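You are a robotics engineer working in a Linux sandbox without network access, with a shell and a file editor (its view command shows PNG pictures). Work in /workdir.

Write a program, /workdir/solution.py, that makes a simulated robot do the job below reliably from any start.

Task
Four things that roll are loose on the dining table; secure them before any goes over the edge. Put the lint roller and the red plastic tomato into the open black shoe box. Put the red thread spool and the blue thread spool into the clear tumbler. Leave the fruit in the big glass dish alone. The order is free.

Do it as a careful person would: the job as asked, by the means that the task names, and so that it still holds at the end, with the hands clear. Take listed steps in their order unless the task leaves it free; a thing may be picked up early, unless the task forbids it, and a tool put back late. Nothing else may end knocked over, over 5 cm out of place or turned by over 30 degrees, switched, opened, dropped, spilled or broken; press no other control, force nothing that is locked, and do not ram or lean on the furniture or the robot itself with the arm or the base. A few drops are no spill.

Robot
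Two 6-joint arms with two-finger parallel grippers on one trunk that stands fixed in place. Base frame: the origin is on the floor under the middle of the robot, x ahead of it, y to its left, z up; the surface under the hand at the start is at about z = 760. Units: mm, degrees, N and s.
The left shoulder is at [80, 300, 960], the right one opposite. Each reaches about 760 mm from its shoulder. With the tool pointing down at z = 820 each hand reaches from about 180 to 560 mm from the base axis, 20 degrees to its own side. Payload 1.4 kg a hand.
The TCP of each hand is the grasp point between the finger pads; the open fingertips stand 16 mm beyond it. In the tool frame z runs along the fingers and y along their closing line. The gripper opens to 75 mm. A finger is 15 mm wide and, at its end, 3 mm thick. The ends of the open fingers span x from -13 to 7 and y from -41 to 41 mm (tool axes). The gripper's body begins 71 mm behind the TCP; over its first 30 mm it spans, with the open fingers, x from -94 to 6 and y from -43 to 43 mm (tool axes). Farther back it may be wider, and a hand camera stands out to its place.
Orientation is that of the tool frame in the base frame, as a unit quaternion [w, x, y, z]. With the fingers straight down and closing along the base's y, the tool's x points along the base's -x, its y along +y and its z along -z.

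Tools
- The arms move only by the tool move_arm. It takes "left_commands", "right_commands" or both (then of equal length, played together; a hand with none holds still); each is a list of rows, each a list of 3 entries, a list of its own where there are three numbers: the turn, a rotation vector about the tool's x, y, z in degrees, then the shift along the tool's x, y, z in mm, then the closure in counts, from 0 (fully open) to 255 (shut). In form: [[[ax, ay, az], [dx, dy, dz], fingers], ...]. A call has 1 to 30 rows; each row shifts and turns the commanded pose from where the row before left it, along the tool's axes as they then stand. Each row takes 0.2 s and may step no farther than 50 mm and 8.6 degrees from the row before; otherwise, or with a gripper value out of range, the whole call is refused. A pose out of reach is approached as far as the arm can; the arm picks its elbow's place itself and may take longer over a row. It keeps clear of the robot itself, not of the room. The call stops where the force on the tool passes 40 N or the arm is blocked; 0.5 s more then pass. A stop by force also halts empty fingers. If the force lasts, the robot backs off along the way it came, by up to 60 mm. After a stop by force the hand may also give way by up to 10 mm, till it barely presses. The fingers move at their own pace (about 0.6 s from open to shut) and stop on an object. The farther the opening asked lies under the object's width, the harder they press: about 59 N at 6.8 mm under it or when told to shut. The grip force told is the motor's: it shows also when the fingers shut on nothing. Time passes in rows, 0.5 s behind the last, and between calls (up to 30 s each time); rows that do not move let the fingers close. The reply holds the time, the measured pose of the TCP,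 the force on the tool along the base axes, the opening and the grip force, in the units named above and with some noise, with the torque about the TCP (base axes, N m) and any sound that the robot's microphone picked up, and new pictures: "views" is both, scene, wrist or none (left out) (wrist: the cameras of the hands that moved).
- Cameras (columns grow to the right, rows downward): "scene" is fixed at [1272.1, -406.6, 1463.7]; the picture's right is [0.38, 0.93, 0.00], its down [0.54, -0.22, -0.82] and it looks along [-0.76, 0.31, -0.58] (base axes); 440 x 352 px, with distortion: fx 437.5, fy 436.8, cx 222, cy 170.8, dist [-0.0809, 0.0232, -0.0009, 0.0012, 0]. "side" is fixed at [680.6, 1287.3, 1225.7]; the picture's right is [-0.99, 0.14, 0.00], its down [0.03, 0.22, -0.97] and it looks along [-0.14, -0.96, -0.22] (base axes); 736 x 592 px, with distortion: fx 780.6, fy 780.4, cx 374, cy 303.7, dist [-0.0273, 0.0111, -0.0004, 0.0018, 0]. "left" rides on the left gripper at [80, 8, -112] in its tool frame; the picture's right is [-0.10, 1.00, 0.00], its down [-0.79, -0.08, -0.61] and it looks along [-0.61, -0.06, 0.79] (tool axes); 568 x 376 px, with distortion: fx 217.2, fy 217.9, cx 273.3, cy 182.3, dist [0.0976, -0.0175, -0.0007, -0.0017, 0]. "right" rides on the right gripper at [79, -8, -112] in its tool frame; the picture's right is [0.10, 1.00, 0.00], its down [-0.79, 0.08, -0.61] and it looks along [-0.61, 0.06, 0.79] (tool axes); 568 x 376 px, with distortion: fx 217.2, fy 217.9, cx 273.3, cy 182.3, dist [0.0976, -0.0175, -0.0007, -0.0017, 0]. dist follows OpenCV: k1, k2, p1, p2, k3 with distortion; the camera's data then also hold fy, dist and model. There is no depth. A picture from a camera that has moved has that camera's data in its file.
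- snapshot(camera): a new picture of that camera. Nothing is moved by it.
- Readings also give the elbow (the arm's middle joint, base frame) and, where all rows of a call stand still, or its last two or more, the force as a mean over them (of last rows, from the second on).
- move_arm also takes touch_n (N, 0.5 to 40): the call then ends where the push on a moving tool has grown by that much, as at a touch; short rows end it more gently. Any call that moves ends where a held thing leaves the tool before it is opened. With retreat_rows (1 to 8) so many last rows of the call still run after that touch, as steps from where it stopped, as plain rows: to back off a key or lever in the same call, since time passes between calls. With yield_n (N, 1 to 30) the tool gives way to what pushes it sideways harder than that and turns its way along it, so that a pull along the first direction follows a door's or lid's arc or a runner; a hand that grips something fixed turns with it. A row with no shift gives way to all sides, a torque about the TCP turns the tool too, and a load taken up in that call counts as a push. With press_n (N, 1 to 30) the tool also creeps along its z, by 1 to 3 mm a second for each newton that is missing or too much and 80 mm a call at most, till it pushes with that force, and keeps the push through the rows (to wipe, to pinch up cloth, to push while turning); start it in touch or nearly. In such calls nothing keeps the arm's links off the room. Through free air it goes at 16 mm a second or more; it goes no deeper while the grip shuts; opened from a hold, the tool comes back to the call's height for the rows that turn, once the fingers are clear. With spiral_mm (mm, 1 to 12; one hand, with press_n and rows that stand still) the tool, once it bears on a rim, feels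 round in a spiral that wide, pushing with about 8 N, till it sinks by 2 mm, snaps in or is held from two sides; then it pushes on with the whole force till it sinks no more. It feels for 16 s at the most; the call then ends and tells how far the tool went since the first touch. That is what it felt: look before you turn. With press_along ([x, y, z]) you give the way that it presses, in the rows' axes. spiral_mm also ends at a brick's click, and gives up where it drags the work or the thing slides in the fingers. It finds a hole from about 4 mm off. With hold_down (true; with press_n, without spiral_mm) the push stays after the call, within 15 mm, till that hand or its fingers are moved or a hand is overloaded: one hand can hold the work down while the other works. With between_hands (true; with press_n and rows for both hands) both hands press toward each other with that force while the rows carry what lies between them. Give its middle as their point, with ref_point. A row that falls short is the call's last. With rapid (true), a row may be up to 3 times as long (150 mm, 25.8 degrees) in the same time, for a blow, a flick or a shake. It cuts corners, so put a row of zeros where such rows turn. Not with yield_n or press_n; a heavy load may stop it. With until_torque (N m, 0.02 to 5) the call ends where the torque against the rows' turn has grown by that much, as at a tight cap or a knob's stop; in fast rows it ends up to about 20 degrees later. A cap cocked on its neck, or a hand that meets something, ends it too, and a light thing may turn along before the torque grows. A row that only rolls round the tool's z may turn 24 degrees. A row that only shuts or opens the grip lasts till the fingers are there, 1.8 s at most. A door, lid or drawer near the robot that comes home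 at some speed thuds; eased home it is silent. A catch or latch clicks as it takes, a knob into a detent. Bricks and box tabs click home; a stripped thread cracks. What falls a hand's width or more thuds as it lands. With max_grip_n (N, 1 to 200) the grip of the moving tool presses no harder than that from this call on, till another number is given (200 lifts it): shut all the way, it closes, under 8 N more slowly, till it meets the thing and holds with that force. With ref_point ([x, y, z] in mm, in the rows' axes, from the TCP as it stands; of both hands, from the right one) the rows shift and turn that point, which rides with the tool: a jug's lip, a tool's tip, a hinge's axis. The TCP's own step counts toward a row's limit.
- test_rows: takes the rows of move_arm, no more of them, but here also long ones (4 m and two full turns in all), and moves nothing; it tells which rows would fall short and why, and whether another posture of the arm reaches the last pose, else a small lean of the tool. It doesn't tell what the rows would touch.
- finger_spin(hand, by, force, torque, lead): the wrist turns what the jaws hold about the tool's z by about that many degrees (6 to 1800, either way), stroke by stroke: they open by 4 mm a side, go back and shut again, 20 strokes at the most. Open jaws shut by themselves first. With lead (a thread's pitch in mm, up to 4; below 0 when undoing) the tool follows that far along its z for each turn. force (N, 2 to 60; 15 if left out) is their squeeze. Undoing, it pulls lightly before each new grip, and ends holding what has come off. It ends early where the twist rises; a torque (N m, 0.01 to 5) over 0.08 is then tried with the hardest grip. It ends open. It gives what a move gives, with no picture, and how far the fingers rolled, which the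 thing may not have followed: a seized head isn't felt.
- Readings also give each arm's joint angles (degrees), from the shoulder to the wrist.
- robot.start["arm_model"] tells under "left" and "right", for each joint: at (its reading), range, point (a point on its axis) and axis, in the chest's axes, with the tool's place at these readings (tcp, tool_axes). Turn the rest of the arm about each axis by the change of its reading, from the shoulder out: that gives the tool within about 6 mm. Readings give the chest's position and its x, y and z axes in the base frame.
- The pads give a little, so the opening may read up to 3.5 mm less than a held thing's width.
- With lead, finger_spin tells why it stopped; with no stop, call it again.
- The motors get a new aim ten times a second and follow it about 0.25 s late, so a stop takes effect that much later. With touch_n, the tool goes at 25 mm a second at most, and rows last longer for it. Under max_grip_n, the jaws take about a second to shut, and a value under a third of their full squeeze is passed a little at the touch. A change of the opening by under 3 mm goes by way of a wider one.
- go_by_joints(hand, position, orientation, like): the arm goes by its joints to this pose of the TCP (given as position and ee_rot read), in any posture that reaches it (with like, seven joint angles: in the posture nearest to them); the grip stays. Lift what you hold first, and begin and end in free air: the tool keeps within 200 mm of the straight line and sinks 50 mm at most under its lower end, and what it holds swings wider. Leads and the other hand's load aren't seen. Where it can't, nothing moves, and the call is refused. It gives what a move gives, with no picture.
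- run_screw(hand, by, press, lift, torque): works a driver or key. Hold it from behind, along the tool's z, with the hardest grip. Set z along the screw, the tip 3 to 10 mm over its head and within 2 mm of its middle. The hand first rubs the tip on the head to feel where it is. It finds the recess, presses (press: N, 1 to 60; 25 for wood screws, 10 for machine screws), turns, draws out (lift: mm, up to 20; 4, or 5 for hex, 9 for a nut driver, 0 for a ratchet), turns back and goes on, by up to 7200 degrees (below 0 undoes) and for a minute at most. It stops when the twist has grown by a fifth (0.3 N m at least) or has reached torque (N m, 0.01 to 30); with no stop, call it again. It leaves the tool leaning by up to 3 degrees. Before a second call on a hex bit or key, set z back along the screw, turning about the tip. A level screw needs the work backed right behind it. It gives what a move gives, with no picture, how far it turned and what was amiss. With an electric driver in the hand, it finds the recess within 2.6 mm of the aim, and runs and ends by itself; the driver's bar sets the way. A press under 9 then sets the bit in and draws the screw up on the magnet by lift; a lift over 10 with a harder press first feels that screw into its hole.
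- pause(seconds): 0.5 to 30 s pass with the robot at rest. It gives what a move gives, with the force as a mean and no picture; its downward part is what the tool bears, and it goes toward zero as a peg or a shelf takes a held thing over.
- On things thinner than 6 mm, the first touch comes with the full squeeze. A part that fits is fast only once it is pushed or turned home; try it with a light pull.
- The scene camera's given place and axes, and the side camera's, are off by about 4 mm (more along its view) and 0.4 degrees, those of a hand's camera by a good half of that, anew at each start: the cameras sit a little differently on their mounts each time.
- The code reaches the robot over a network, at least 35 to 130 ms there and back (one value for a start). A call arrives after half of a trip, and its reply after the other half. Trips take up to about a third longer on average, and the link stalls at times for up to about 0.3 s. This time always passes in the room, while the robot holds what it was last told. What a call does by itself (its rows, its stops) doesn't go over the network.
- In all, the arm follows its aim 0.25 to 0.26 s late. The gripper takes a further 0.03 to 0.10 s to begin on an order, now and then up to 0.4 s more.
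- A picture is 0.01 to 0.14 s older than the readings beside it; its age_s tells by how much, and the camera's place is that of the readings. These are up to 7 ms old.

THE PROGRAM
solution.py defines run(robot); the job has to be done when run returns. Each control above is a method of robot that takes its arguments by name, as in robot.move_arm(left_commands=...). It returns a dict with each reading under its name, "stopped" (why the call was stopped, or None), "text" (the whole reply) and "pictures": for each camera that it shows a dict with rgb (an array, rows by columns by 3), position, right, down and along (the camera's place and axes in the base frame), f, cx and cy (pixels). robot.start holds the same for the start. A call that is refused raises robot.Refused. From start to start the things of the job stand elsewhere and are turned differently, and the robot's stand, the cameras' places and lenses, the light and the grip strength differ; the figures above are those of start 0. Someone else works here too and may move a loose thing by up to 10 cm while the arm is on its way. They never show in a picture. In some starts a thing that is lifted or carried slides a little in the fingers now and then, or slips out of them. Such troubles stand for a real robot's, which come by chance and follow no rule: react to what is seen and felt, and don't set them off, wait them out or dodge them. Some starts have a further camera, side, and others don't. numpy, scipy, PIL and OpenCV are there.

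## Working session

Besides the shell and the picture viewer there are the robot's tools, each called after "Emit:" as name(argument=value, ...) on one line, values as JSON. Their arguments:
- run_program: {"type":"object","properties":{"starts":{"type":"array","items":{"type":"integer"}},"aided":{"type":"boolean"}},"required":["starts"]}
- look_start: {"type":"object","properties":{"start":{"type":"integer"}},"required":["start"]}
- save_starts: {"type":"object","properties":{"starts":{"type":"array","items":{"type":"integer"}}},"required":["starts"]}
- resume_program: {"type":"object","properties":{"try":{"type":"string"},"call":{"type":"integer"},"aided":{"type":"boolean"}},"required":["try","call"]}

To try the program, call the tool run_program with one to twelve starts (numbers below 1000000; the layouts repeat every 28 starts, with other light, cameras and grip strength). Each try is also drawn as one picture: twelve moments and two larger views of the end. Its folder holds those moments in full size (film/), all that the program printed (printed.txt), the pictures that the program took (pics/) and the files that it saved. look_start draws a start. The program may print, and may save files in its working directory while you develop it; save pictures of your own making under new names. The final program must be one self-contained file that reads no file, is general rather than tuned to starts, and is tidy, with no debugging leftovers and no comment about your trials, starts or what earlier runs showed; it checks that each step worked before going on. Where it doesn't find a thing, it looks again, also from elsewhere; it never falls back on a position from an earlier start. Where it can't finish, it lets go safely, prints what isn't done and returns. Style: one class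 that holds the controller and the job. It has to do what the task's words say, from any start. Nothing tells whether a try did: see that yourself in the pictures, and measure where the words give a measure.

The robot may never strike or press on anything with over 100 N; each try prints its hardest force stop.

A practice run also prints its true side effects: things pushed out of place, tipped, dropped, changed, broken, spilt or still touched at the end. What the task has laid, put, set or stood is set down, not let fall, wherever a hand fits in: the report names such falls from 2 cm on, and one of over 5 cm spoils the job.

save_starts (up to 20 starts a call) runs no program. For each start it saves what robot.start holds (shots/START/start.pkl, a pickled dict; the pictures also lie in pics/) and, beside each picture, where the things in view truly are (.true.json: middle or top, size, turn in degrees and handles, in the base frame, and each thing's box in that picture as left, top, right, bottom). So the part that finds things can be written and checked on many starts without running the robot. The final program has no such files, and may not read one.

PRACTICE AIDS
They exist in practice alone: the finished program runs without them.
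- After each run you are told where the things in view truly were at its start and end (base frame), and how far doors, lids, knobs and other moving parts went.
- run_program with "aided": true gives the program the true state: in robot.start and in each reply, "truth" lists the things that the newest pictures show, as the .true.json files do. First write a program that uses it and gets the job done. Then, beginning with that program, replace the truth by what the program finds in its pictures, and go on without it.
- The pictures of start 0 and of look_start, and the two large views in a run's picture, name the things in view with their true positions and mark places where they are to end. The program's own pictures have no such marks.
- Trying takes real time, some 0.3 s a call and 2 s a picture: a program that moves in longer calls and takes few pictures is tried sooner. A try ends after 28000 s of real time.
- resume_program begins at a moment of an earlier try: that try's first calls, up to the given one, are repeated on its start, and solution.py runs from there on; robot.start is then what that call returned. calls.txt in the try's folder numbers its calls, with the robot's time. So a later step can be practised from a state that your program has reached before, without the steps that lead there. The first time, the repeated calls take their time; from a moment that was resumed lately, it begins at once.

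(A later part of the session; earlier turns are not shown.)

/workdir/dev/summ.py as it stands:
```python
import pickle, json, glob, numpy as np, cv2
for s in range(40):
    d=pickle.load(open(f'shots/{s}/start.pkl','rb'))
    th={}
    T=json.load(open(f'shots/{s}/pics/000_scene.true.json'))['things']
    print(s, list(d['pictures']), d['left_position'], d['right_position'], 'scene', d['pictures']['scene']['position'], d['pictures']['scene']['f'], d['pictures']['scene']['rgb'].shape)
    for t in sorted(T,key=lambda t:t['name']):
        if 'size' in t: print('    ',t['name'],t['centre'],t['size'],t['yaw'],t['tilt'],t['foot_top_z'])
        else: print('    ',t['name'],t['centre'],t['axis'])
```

```bash
cd /workdir; cat > dev/mont.py <<'E'
import sys, cv2, numpy as np
def mont(files, cols, out, scale=1.0, labels=None):
    ims=[cv2.imread(f) if isinstance(f,str) else f for f in files]
    ims=[cv2.resize(i,None,fx=scale,fy=scale,interpolation=cv2.INTER_CUBIC if scale>1 else cv2.INTER_AREA) for i in ims]
    h=max(i.shape[0] for i in ims); w=max(i.shape[1] for i in ims)
    rows=(len(ims)+cols-1)//cols
    M=np.zeros((rows*h,cols*w,3),np.uint8)
    for k,i in enumerate(ims):
        r,c=divmod(k,cols); M[r*h:r*h+i.shape[0],c*w:c*w+i.shape[1]]=i
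        if labels: cv2.putText(M,str(labels[k]),(c*w+4,r*h+16),0,0.55,(0,255,255),2)
    cv2.imwrite(out,M)
if __name__=='__main__':
    out,cols,scale=sys.argv[1],int(sys.argv[2]),float(sys.argv[3])
    mont(sys.argv[4:],cols,out,scale,[f.replace('pics/','').replace('.png','')[-22:] for f in sys.argv[4:]])
E
python3 dev/mont.py dev/m1.png 4 1 $(for i in $(seq 0 11); do echo shots/$i/pics/000_scene.png; done)
python3 dev/mont.py dev/m2.png 4 1 $(for i in $(seq 12 27); do echo shots/$i/pics/000_scene.png; done)
```

```text
(no output)
```

View /workdir/dev/m1.png

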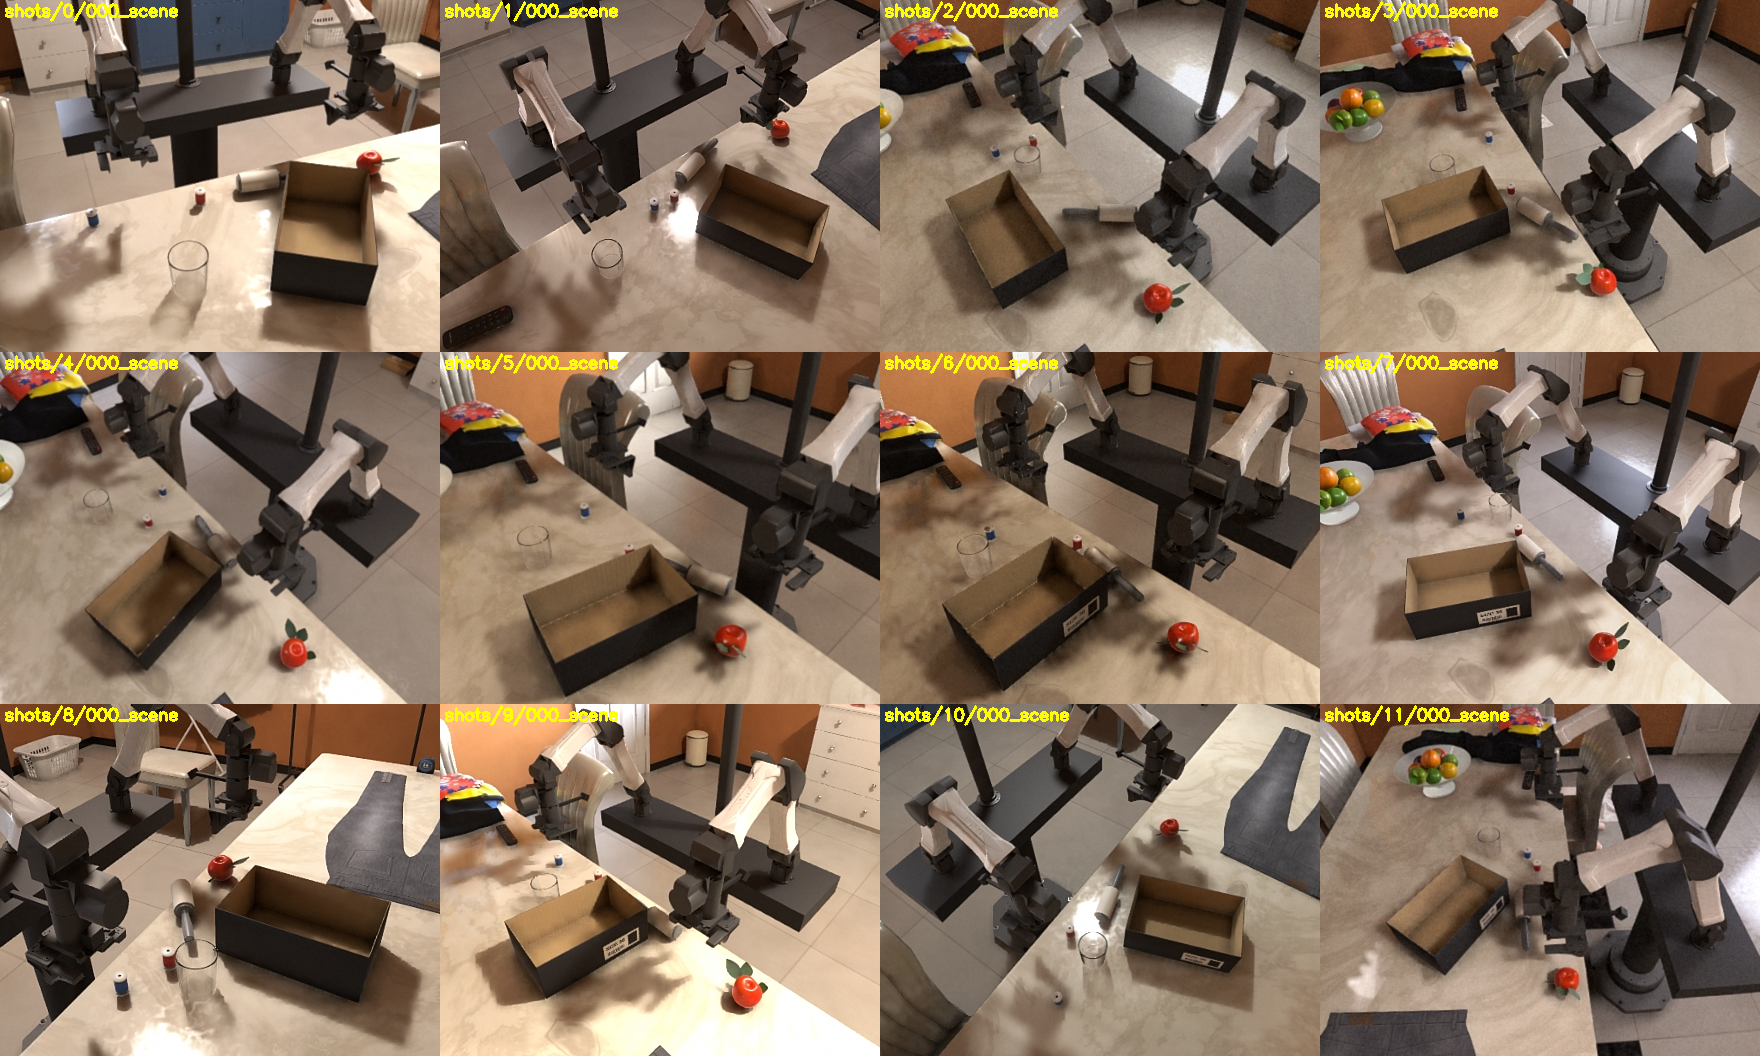

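View /workdir/dev/m2.png

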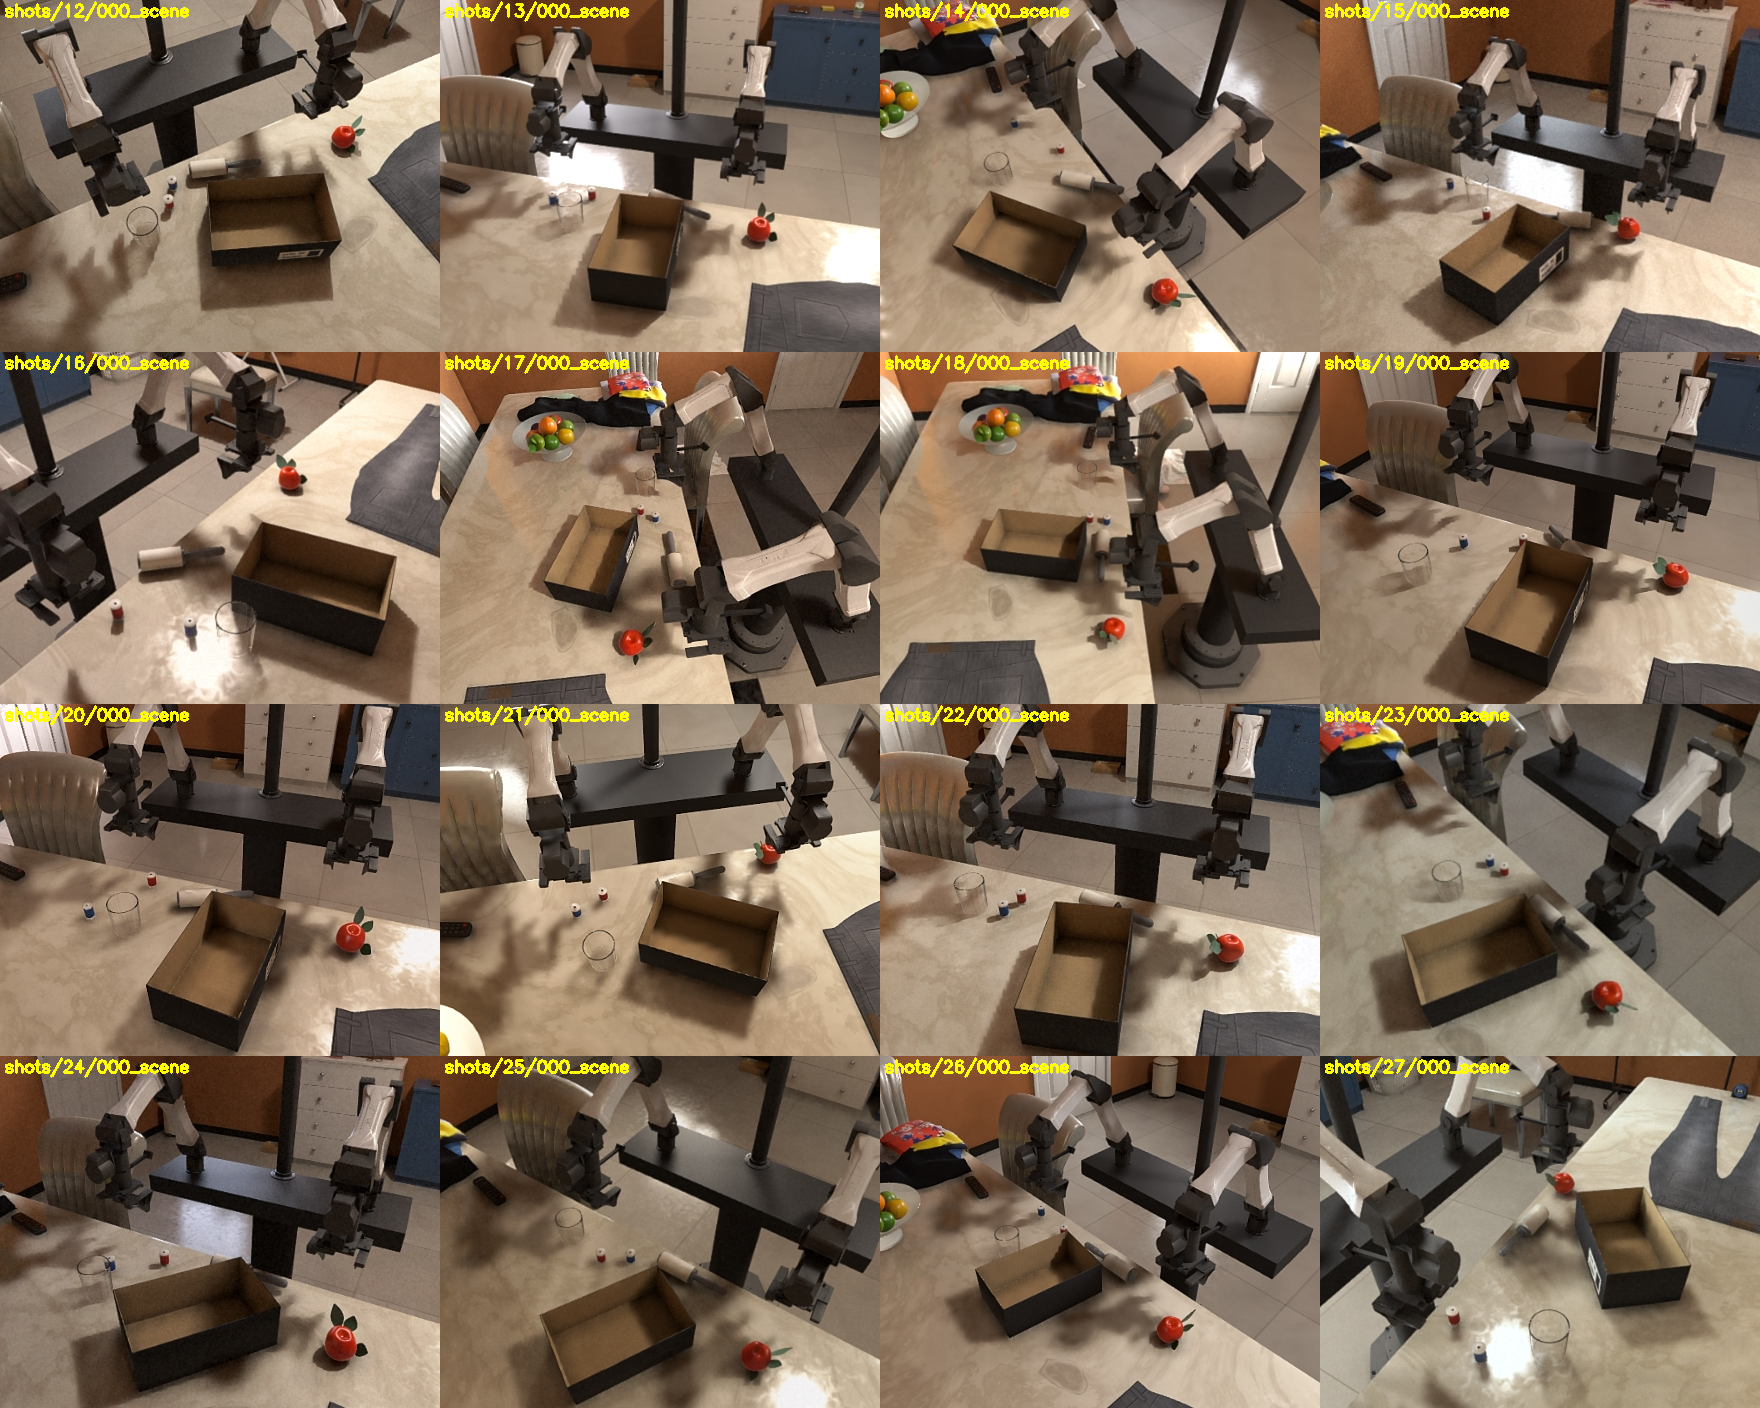

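```bash
cd /workdir; python3 dev/summ.py | sed -n '230,262p'; python3 dev/summ.py | grep -c side; python3 - <<'E'
import pickle,numpy as np
for s in range(40):
    d=pickle.load(open(f'shots/{s}/start.pkl','rb'))
    p=d['pictures']
    if s<14: print(s,p['side']['position'],p['side']['f'],p['side']['rgb'].shape,p['left']['f'],p['left']['rgb'].shape,p['left']['dist'], p['right']['f'],d['left_ee_rot'])
E
python3 dev/mont.py dev/m1.png 3 1 $(for i in 1 2 5 8 9 12; do echo shots/$i/pics/000_left.png shots/$i/pics/000_right.png; done)
python3 dev/mont.py dev/m2.png 3 0.8 $(for i in 1 2 3 5 8 9 12 13 16; do echo shots/$i/pics/000_side.png; done)
```

```text
     shoe box [682.0, -34.0, 818.0] [311.0, 191.0, 116.0] -9.0 0 [760.0, 876.0]
     thread spool [452.0, -203.0, 781.0] [28.0, 28.0, 43.0] 58.0 0 [760.0, 803.0]
     thread spool [434.0, -354.0, 781.0] [28.0, 28.0, 43.0] 168.0 0 [760.0, 803.0]
     tumbler [645.0, -255.0, 806.0] [80.0, 78.0, 92.0] 91.0 0 [760.0, 852.0]
27 ['scene', 'right', 'left', 'side'] [397.1, 300.0, 885.3] [397.8, -303.3, 884.2] scene [ 863.6 -629.5 1495.2] 406.8 (352, 440, 3)
     lint roller [433.0, 100.0, 785.0] [216.0, 40.0, 40.0] 87.0 0 [765.0, 805.0]
     plastic tomato [421.0, 342.0, 796.0] [87.0, 113.0, 74.0] -6.0 4 [754.0, 839.0]
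     remote control [510.0, -640.0, 769.0] [46.0, 175.0, 17.0] -10.0 0 [760.0, 777.0]
     roll of the lint roller [435.0, 151.0, 785.0] [0.05, 1.0, 0.0]
     shoe box [703.0, 144.0, 818.0] [311.0, 191.0, 116.0] -55.0 0 [760.0, 876.0]
     thread spool [437.0, -221.0, 781.0] [28.0, 28.0, 43.0] 32.0 0 [760.0, 803.0]
     thread spool [541.0, -273.0, 781.0] [28.0, 28.0, 43.0] 159.0 0 [760.0, 803.0]
     tumbler [657.0, -194.0, 806.0] [80.0, 78.0, 92.0] 107.0 0 [760.0, 852.0]
28 ['scene', 'right', 'left', 'side'] [397.7, 303.4, 885.4] [397.8, -300.2, 885.0] scene [1011.8  656.5 1512.5] 374.2 (352, 440, 3)
     lint roller [467.0, 73.0, 785.0] [216.0, 40.0, 40.0] -100.0 0 [765.0, 805.0]
     plastic tomato [526.0, 351.0, 796.0] [87.0, 113.0, 74.0] 134.0 4 [754.0, 839.0]
     roll of the lint roller [458.0, 23.0, 785.0] [-0.17, -0.98, 0.0]
     shoe box [702.0, 62.0, 818.0] [311.0, 191.0, 116.0] 146.0 0 [760.0, 876.0]
     thread spool [460.0, -139.0, 781.0] [28.0, 28.0, 43.0] 123.0 0 [760.0, 803.0]
     thread spool [441.0, -404.0, 781.0] [28.0, 28.0, 43.0] -144.0 0 [760.0, 803.0]
     tumbler [704.0, -250.0, 806.0] [80.0, 78.0, 92.0] -129.0 0 [760.0, 852.0]
29 ['scene', 'right', 'left', 'side'] [398.1, 300.6, 884.6] [395.8, -303.5, 884.2] scene [1043.9 -553.4 1416.3] 414.9 (352, 440, 3)
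     lint roller [383.0, 101.0, 785.0] [216.0, 40.0, 40.0] -75.0 0 [765.0, 805.0]
     plastic tomato [444.0, 404.0, 796.0] [87.0, 113.0, 74.0] -11.0 4 [754.0, 839.0]
     remote control [460.0, -690.0, 769.0] [46.0, 175.0, 17.0] -10.0 0 [760.0, 777.0]
     roll of the lint roller [396.0, 52.0, 785.0] [0.25, -0.97, 0.0]
     shoe box [678.0, 74.0, 818.0] [311.0, 191.0, 116.0] -155.0 0 [760.0, 876.0]
     thread spool [451.0, -57.0, 781.0] [28.0, 28.0, 43.0] 84.0 0 [760.0, 803.0]
     thread spool [439.0, -124.0, 781.0] [28.0, 28.0, 43.0] 63.0 0 [760.0, 803.0]
     tumbler [519.0, -331.0, 806.0] [80.0, 78.0, 92.0] 164.0 0 [760.0, 852.0]
30 ['scene', 'right', 'left', 'side'] [393.8, 299.5, 887.1] [398.2, -303.1, 884.6] scene [ 864.   610.9 1557.3] 359.1 (352, 440, 3)
     lint roller [454.0, 56.0, 785.0] [216.0, 40.0, 40.0] 141.0 0 [765.0, 805.0]
     plastic tomato [480.0, 361.0, 796.0] [87.0, 113.0, 74.0] -102.0 4 [754.0, 839.0]
40
0 [ 680.6 1287.3 1225.7] 780.6 (592, 736, 3) 217.2 (376, 568, 3) [ 0.0976 -0.0175 -0.0007 -0.0017  0.    ] 217.2 [0.002, 0.0, 1.0, 0.003]
1 [1086.3 -648.4 1114.6] 666.4 (592, 736, 3) 217.2 (376, 568, 3) [ 0.0976 -0.0175 -0.0007 -0.0017  0.    ] 217.2 [0.003, 0.0, 1.0, 0.004]
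2 [ 689.5 1196.1 1361.6] 780.6 (592, 736, 3) 217.2 (376, 568, 3) [ 0.0976 -0.0175 -0.0007 -0.0017  0.    ] 217.2 [-0.007, 0.004, 1.0, 0.004]
3 [ 985.6 -739.3 1293.2] 634.9 (592, 736, 3) 217.2 (376, 568, 3) [ 0.0976 -0.0175 -0.0007 -0.0017  0.    ] 217.2 [0.002, 0.005, 1.0, -0.003]
4 [ 920.3 -643.6 1333.9] 682.8 (592, 736, 3) 217.2 (376, 568, 3) [ 0.0976 -0.0175 -0.0007 -0.0017  0.    ] 217.2 [0.004, 0.0, 1.0, 0.003]
5 [1340.6 -278.4 1262.9] 780.6 (592, 736, 3) 217.2 (376, 568, 3) [ 0.0976 -0.0175 -0.0007 -0.0017  0.    ] 217.2 [0.002, -0.001, 1.0, -0.003]
6 [ 679.5 1160.4 1450.4] 780.6 (592, 736, 3) 217.2 (376, 568, 3) [ 0.0976 -0.0175 -0.0007 -0.0017  0.    ] 217.2 [-0.003, 0.004, 1.0, -0.003]
7 [  785.7 -1224.9  1228.3] 780.6 (592, 736, 3) 217.2 (376, 568, 3) [ 0.0976 -0.0175 -0.0007 -0.0017  0.    ] 217.2 [-0.002, -0.001, 1.0, 0.003]
8 [ 868.5  742.8 1280.9] 619.8 (592, 736, 3) 217.2 (376, 568, 3) [ 0.0976 -0.0175 -0.0007 -0.0017  0.    ] 217.2 [0.003, 0.004, 1.0, -0.004]
9 [1630.8  332.5 1380.7] 780.6 (592, 736, 3) 217.2 (376, 568, 3) [ 0.0976 -0.0175 -0.0007 -0.0017  0.    ] 217.2 [0.0, 0.0, 1.0, 0.003]
10 [1134.6 -792.9 1116.1] 718.2 (592, 736, 3) 217.2 (376, 568, 3) [ 0.0976 -0.0175 -0.0007 -0.0017  0.    ] 217.2 [0.005, 0.003, 1.0, 0.003]
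11 [1342.5  409.  1272. ] 712.3 (592, 736, 3) 217.2 (376, 568, 3) [ 0.0976 -0.0175 -0.0007 -0.0017  0.    ] 217.2 [0.002, 0.005, 1.0, -0.002]
12 [ 869.2  828.7 1208.5] 630.6 (592, 736, 3) 217.2 (376, 568, 3) [ 0.0976 -0.0175 -0.0007 -0.0017  0.    ] 217.2 [0.0, 0.005, 1.0, -0.004]
13 [ 815.  -712.1 1302.9] 625.0 (592, 736, 3) 217.2 (376, 568, 3) [ 0.0976 -0.0175 -0.0007 -0.0017  0.    ] 217.2 [0.001, 0.005, 1.0, 0.002]
```

View /workdir/dev/m1.png

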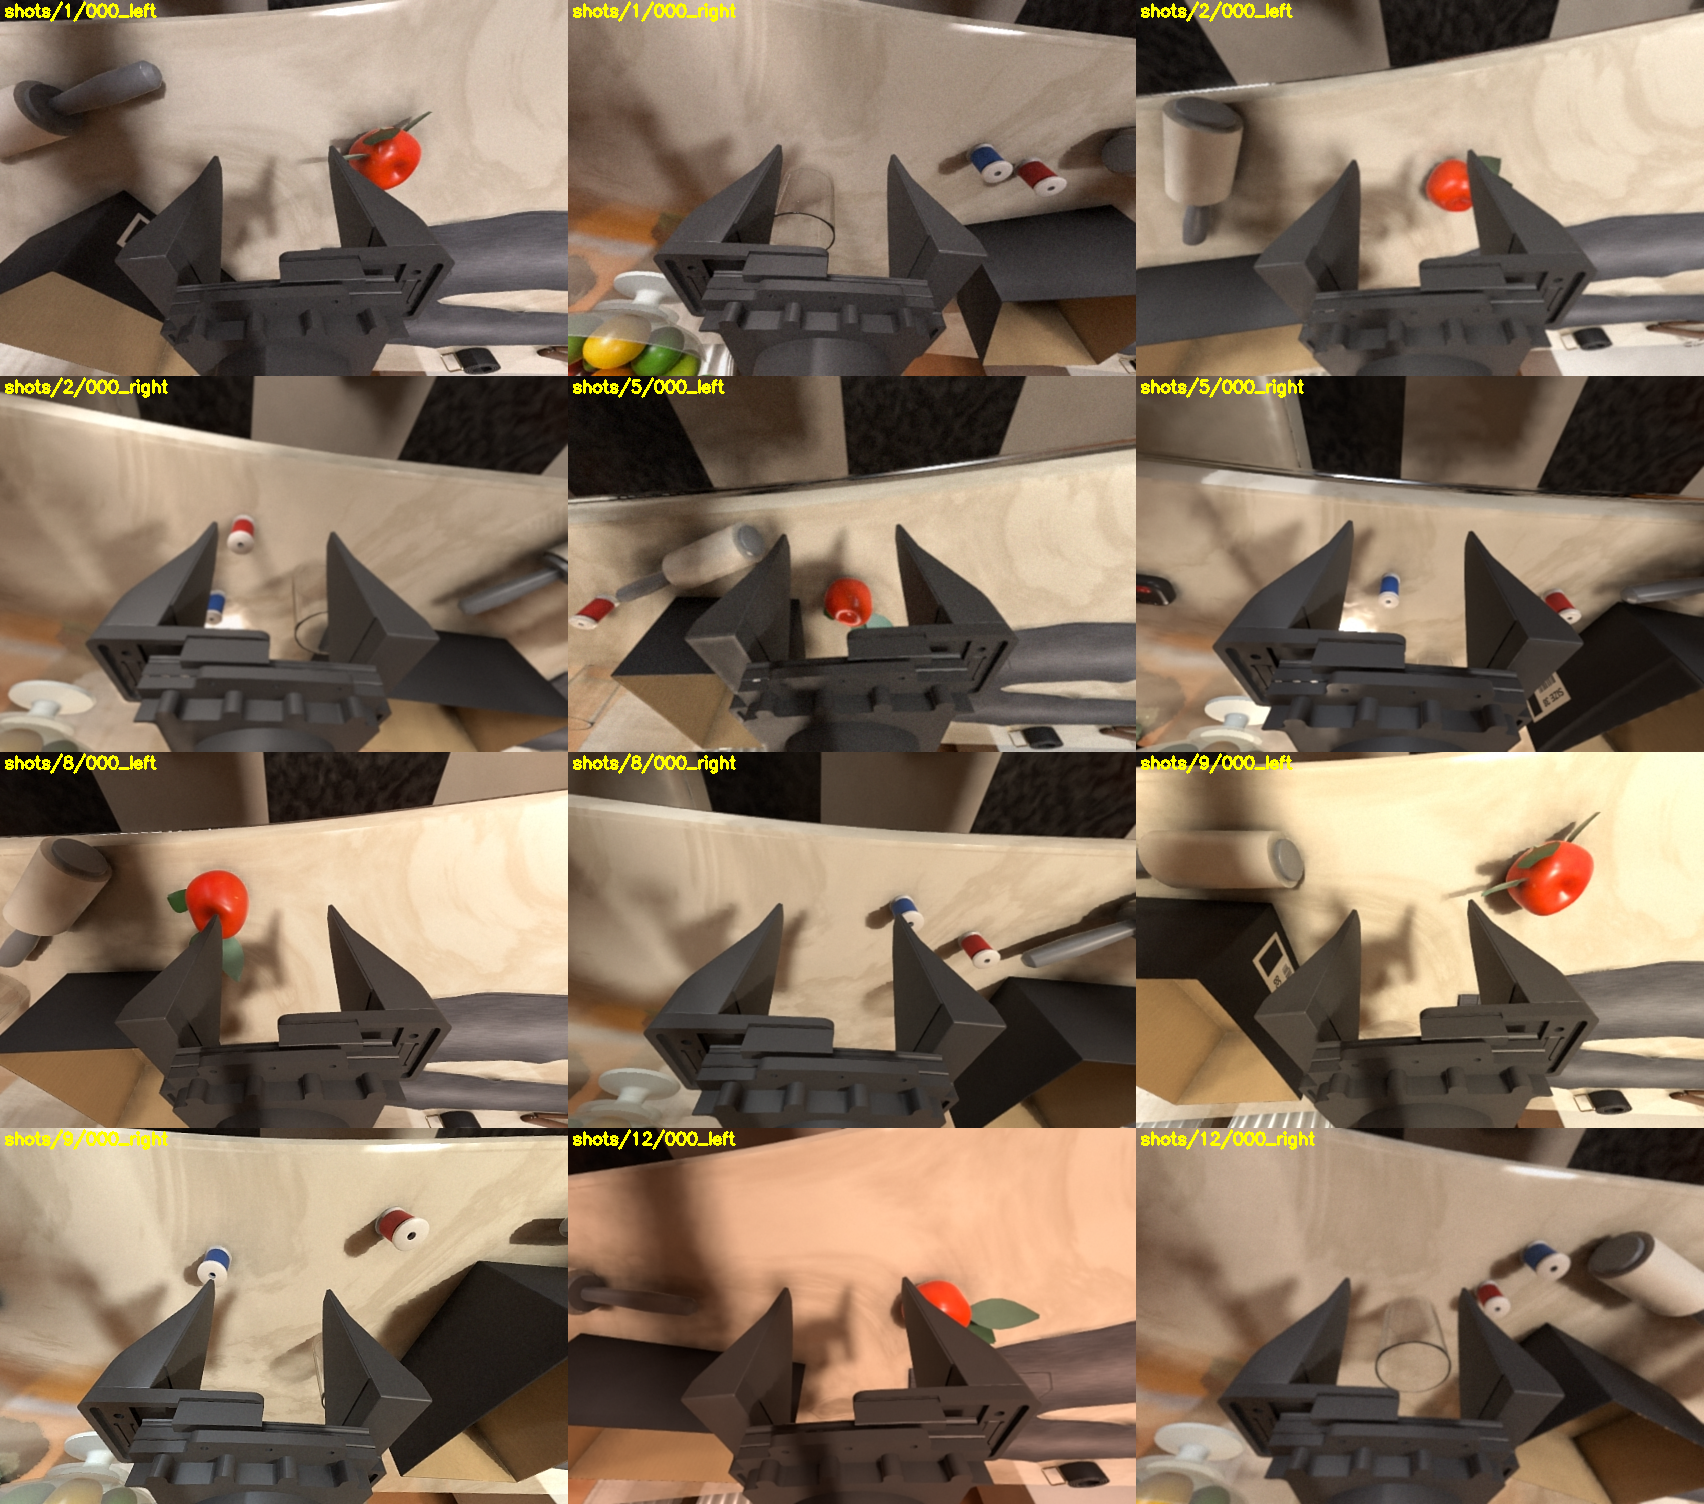

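View /workdir/dev/m2.png

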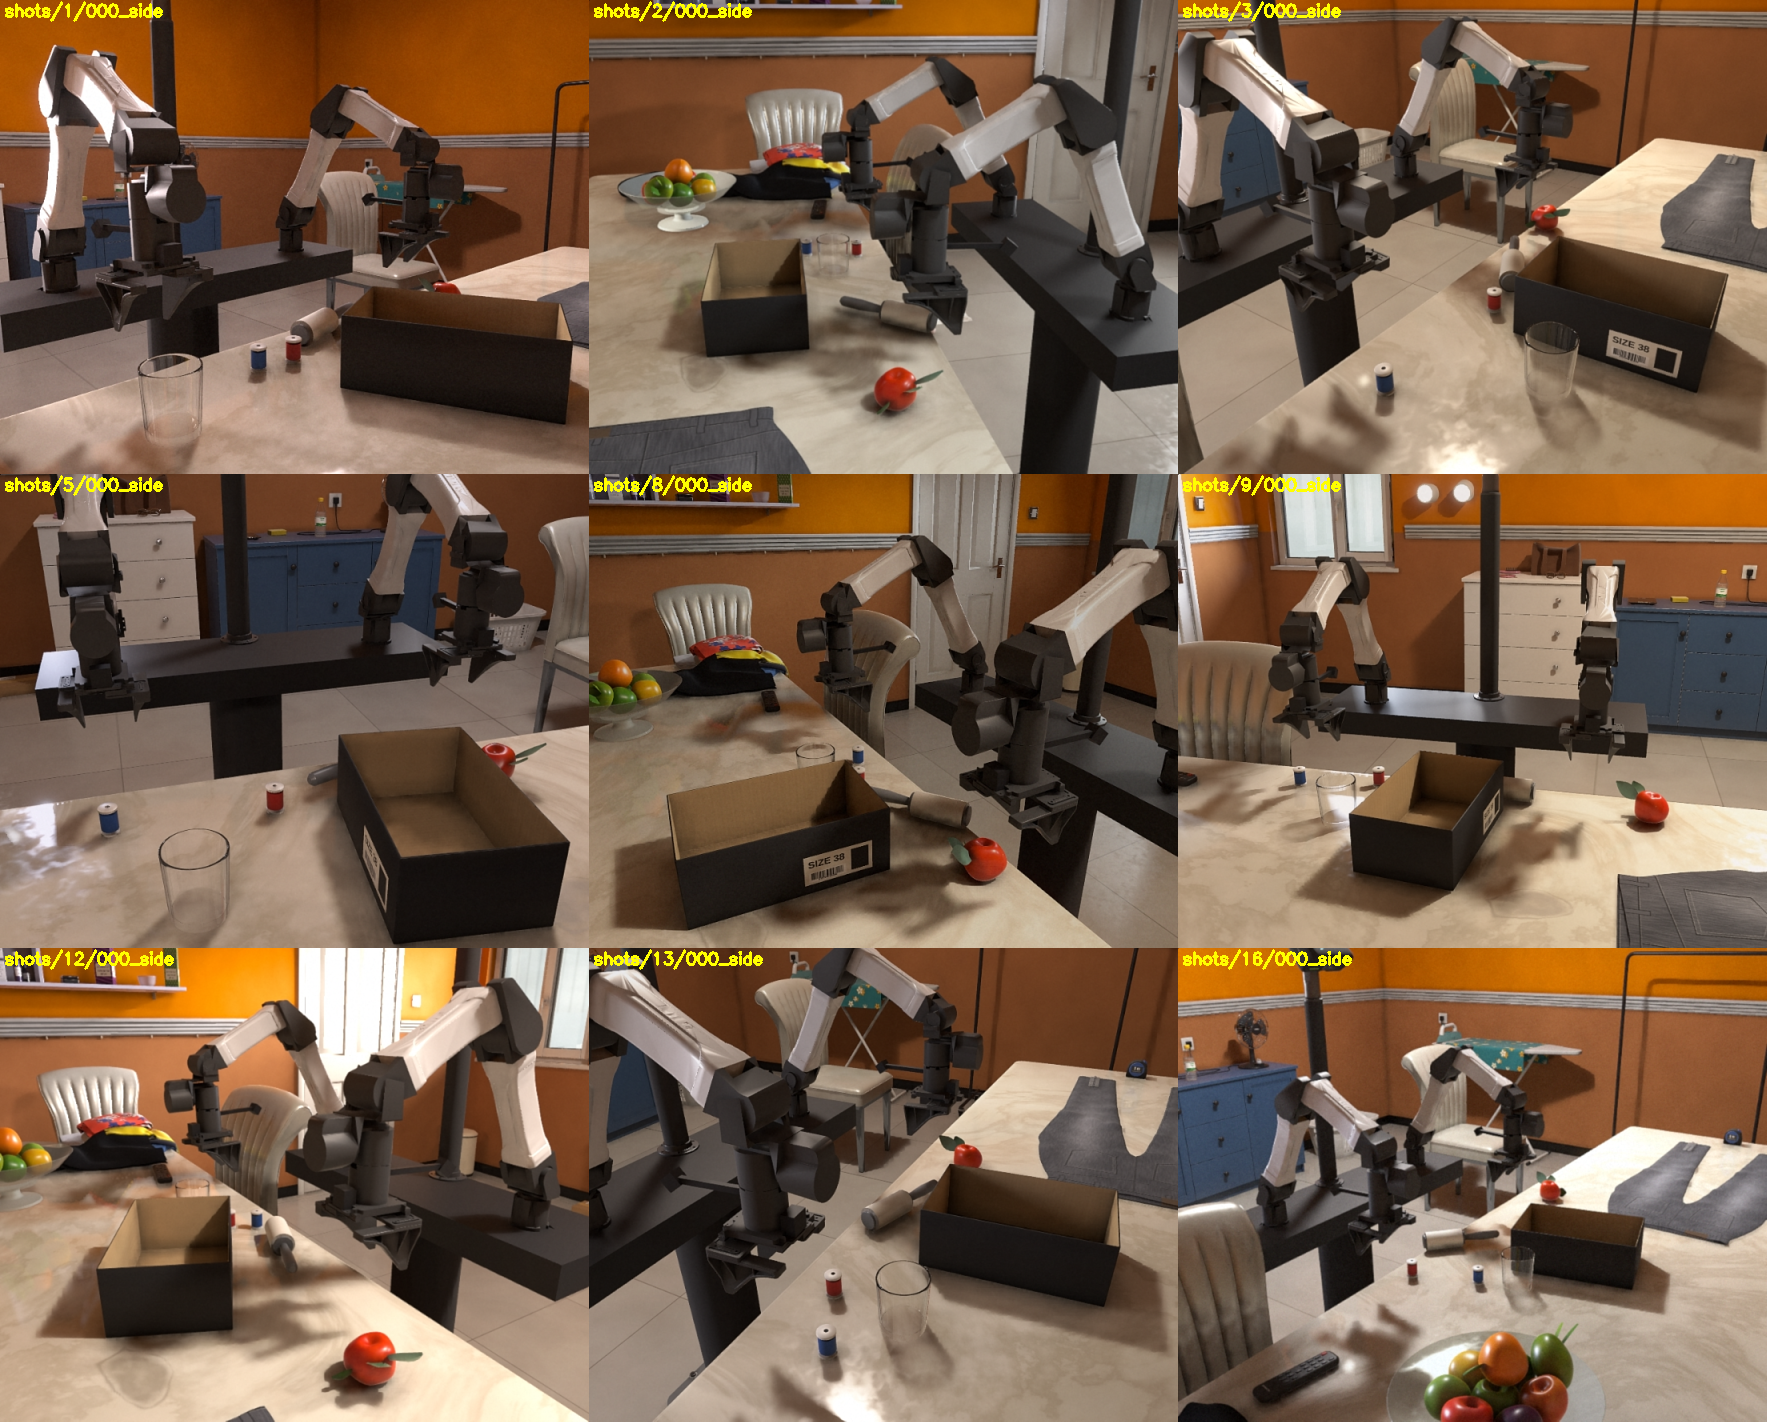

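```bash
cd /workdir; cat > dev/geo.py <<'E'
import pickle, json, numpy as np, cv2
from scipy.spatial.transform import Rotation as Rot
def load(s):
    d=pickle.load(open(f'/workdir/shots/{s}/start.pkl','rb'))
    T={}
    for c in d['pictures']:
        for t in json.load(open(f'/workdir/shots/{s}/pics/000_{c}.true.json'))['things']:
            T[(t['name'],tuple(t['centre']))]=t
    return d,list(T.values())
def axes(p):
    R=np.stack([p['right'],p['down'],p['along']],1)
    u,_,v=np.linalg.svd(R); return u@v
def proj(p,X):
    c=(np.asarray(X,float)-p['position'])@axes(p)
    x=c[...,0]/c[...,2]; y=c[...,1]/c[...,2]
    k1,k2,p1,p2,k3=p['dist']; r2=x*x+y*y
    g=1+k1*r2+k2*r2*r2
    return np.stack([p['cx']+p['f']*(x*g+2*p1*x*y+p2*(r2+2*x*x)),p['cy']+p['fy']*(y*g+p1*(r2+2*y*y)+2*p2*x*y)],-1)
def crop(p,X,half_mm,out=300):
    uv=proj(p,X); d=np.linalg.norm(np.asarray(X)-p['position'])
    s=out/(2*half_mm*p['f']/d)
    M=np.array([[s,0,out/2-s*uv[0]],[0,s,out/2-s*uv[1]]])
    return cv2.warpAffine(p['rgb'][...,::-1],M,(out,out),flags=cv2.INTER_CUBIC)
def quat(q): return Rot.from_quat([q[1],q[2],q[3],q[0]]).as_matrix()
E
cat > dev/t1.py <<'E'
import sys; sys.path.insert(0,'dev')
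from geo import *; from mont import mont
ims=[];L=[]
for s in range(40):
    d,T=load(s); p=d['pictures']['side']
    t=[t for t in T if t['name']=='plastic tomato'][0]
    dist=np.linalg.norm(t['centre']-p['position'])
    if p['position'][1]>300 and len(ims)<12: ims.append(crop(p,t['centre'],80)); L.append(f"{s} yaw {t['yaw']}")
n=0
for s in range(40):
    d,T=load(s); p=d['pictures']['side']
    t=[t for t in T if t['name']=='tumbler'][0]
    if np.linalg.norm(t['centre']-p['position'])<800 and n<6: ims.append(crop(p,t['centre'],80)); L.append(f"{s}"); n+=1
n=0
for s in range(40):
    d,T=load(s); p=d['pictures']['side']
    t=[t for t in T if t['name']=='thread spool'][0]
    if np.linalg.norm(t['centre']-p['position'])<850 and n<6: ims.append(crop(p,t['centre'],40)); L.append(f"{s}"); n+=1
mont(ims,6,'dev/m1.png',1,L)
ims=[]
for s,h in [(1,'right'),(13,'right'),(8,'left'),(12,'left'),(0,'left'),(3,'right')]:
    d,T=load(s); p=d['pictures']['side']
    ims.append(crop(p,np.array(d[h+'_position'])+[0,0,90],140,560))
mont(ims,3,'dev/m2.png',1)
E
python3 dev/t1.py
```

```text
(no output)
```

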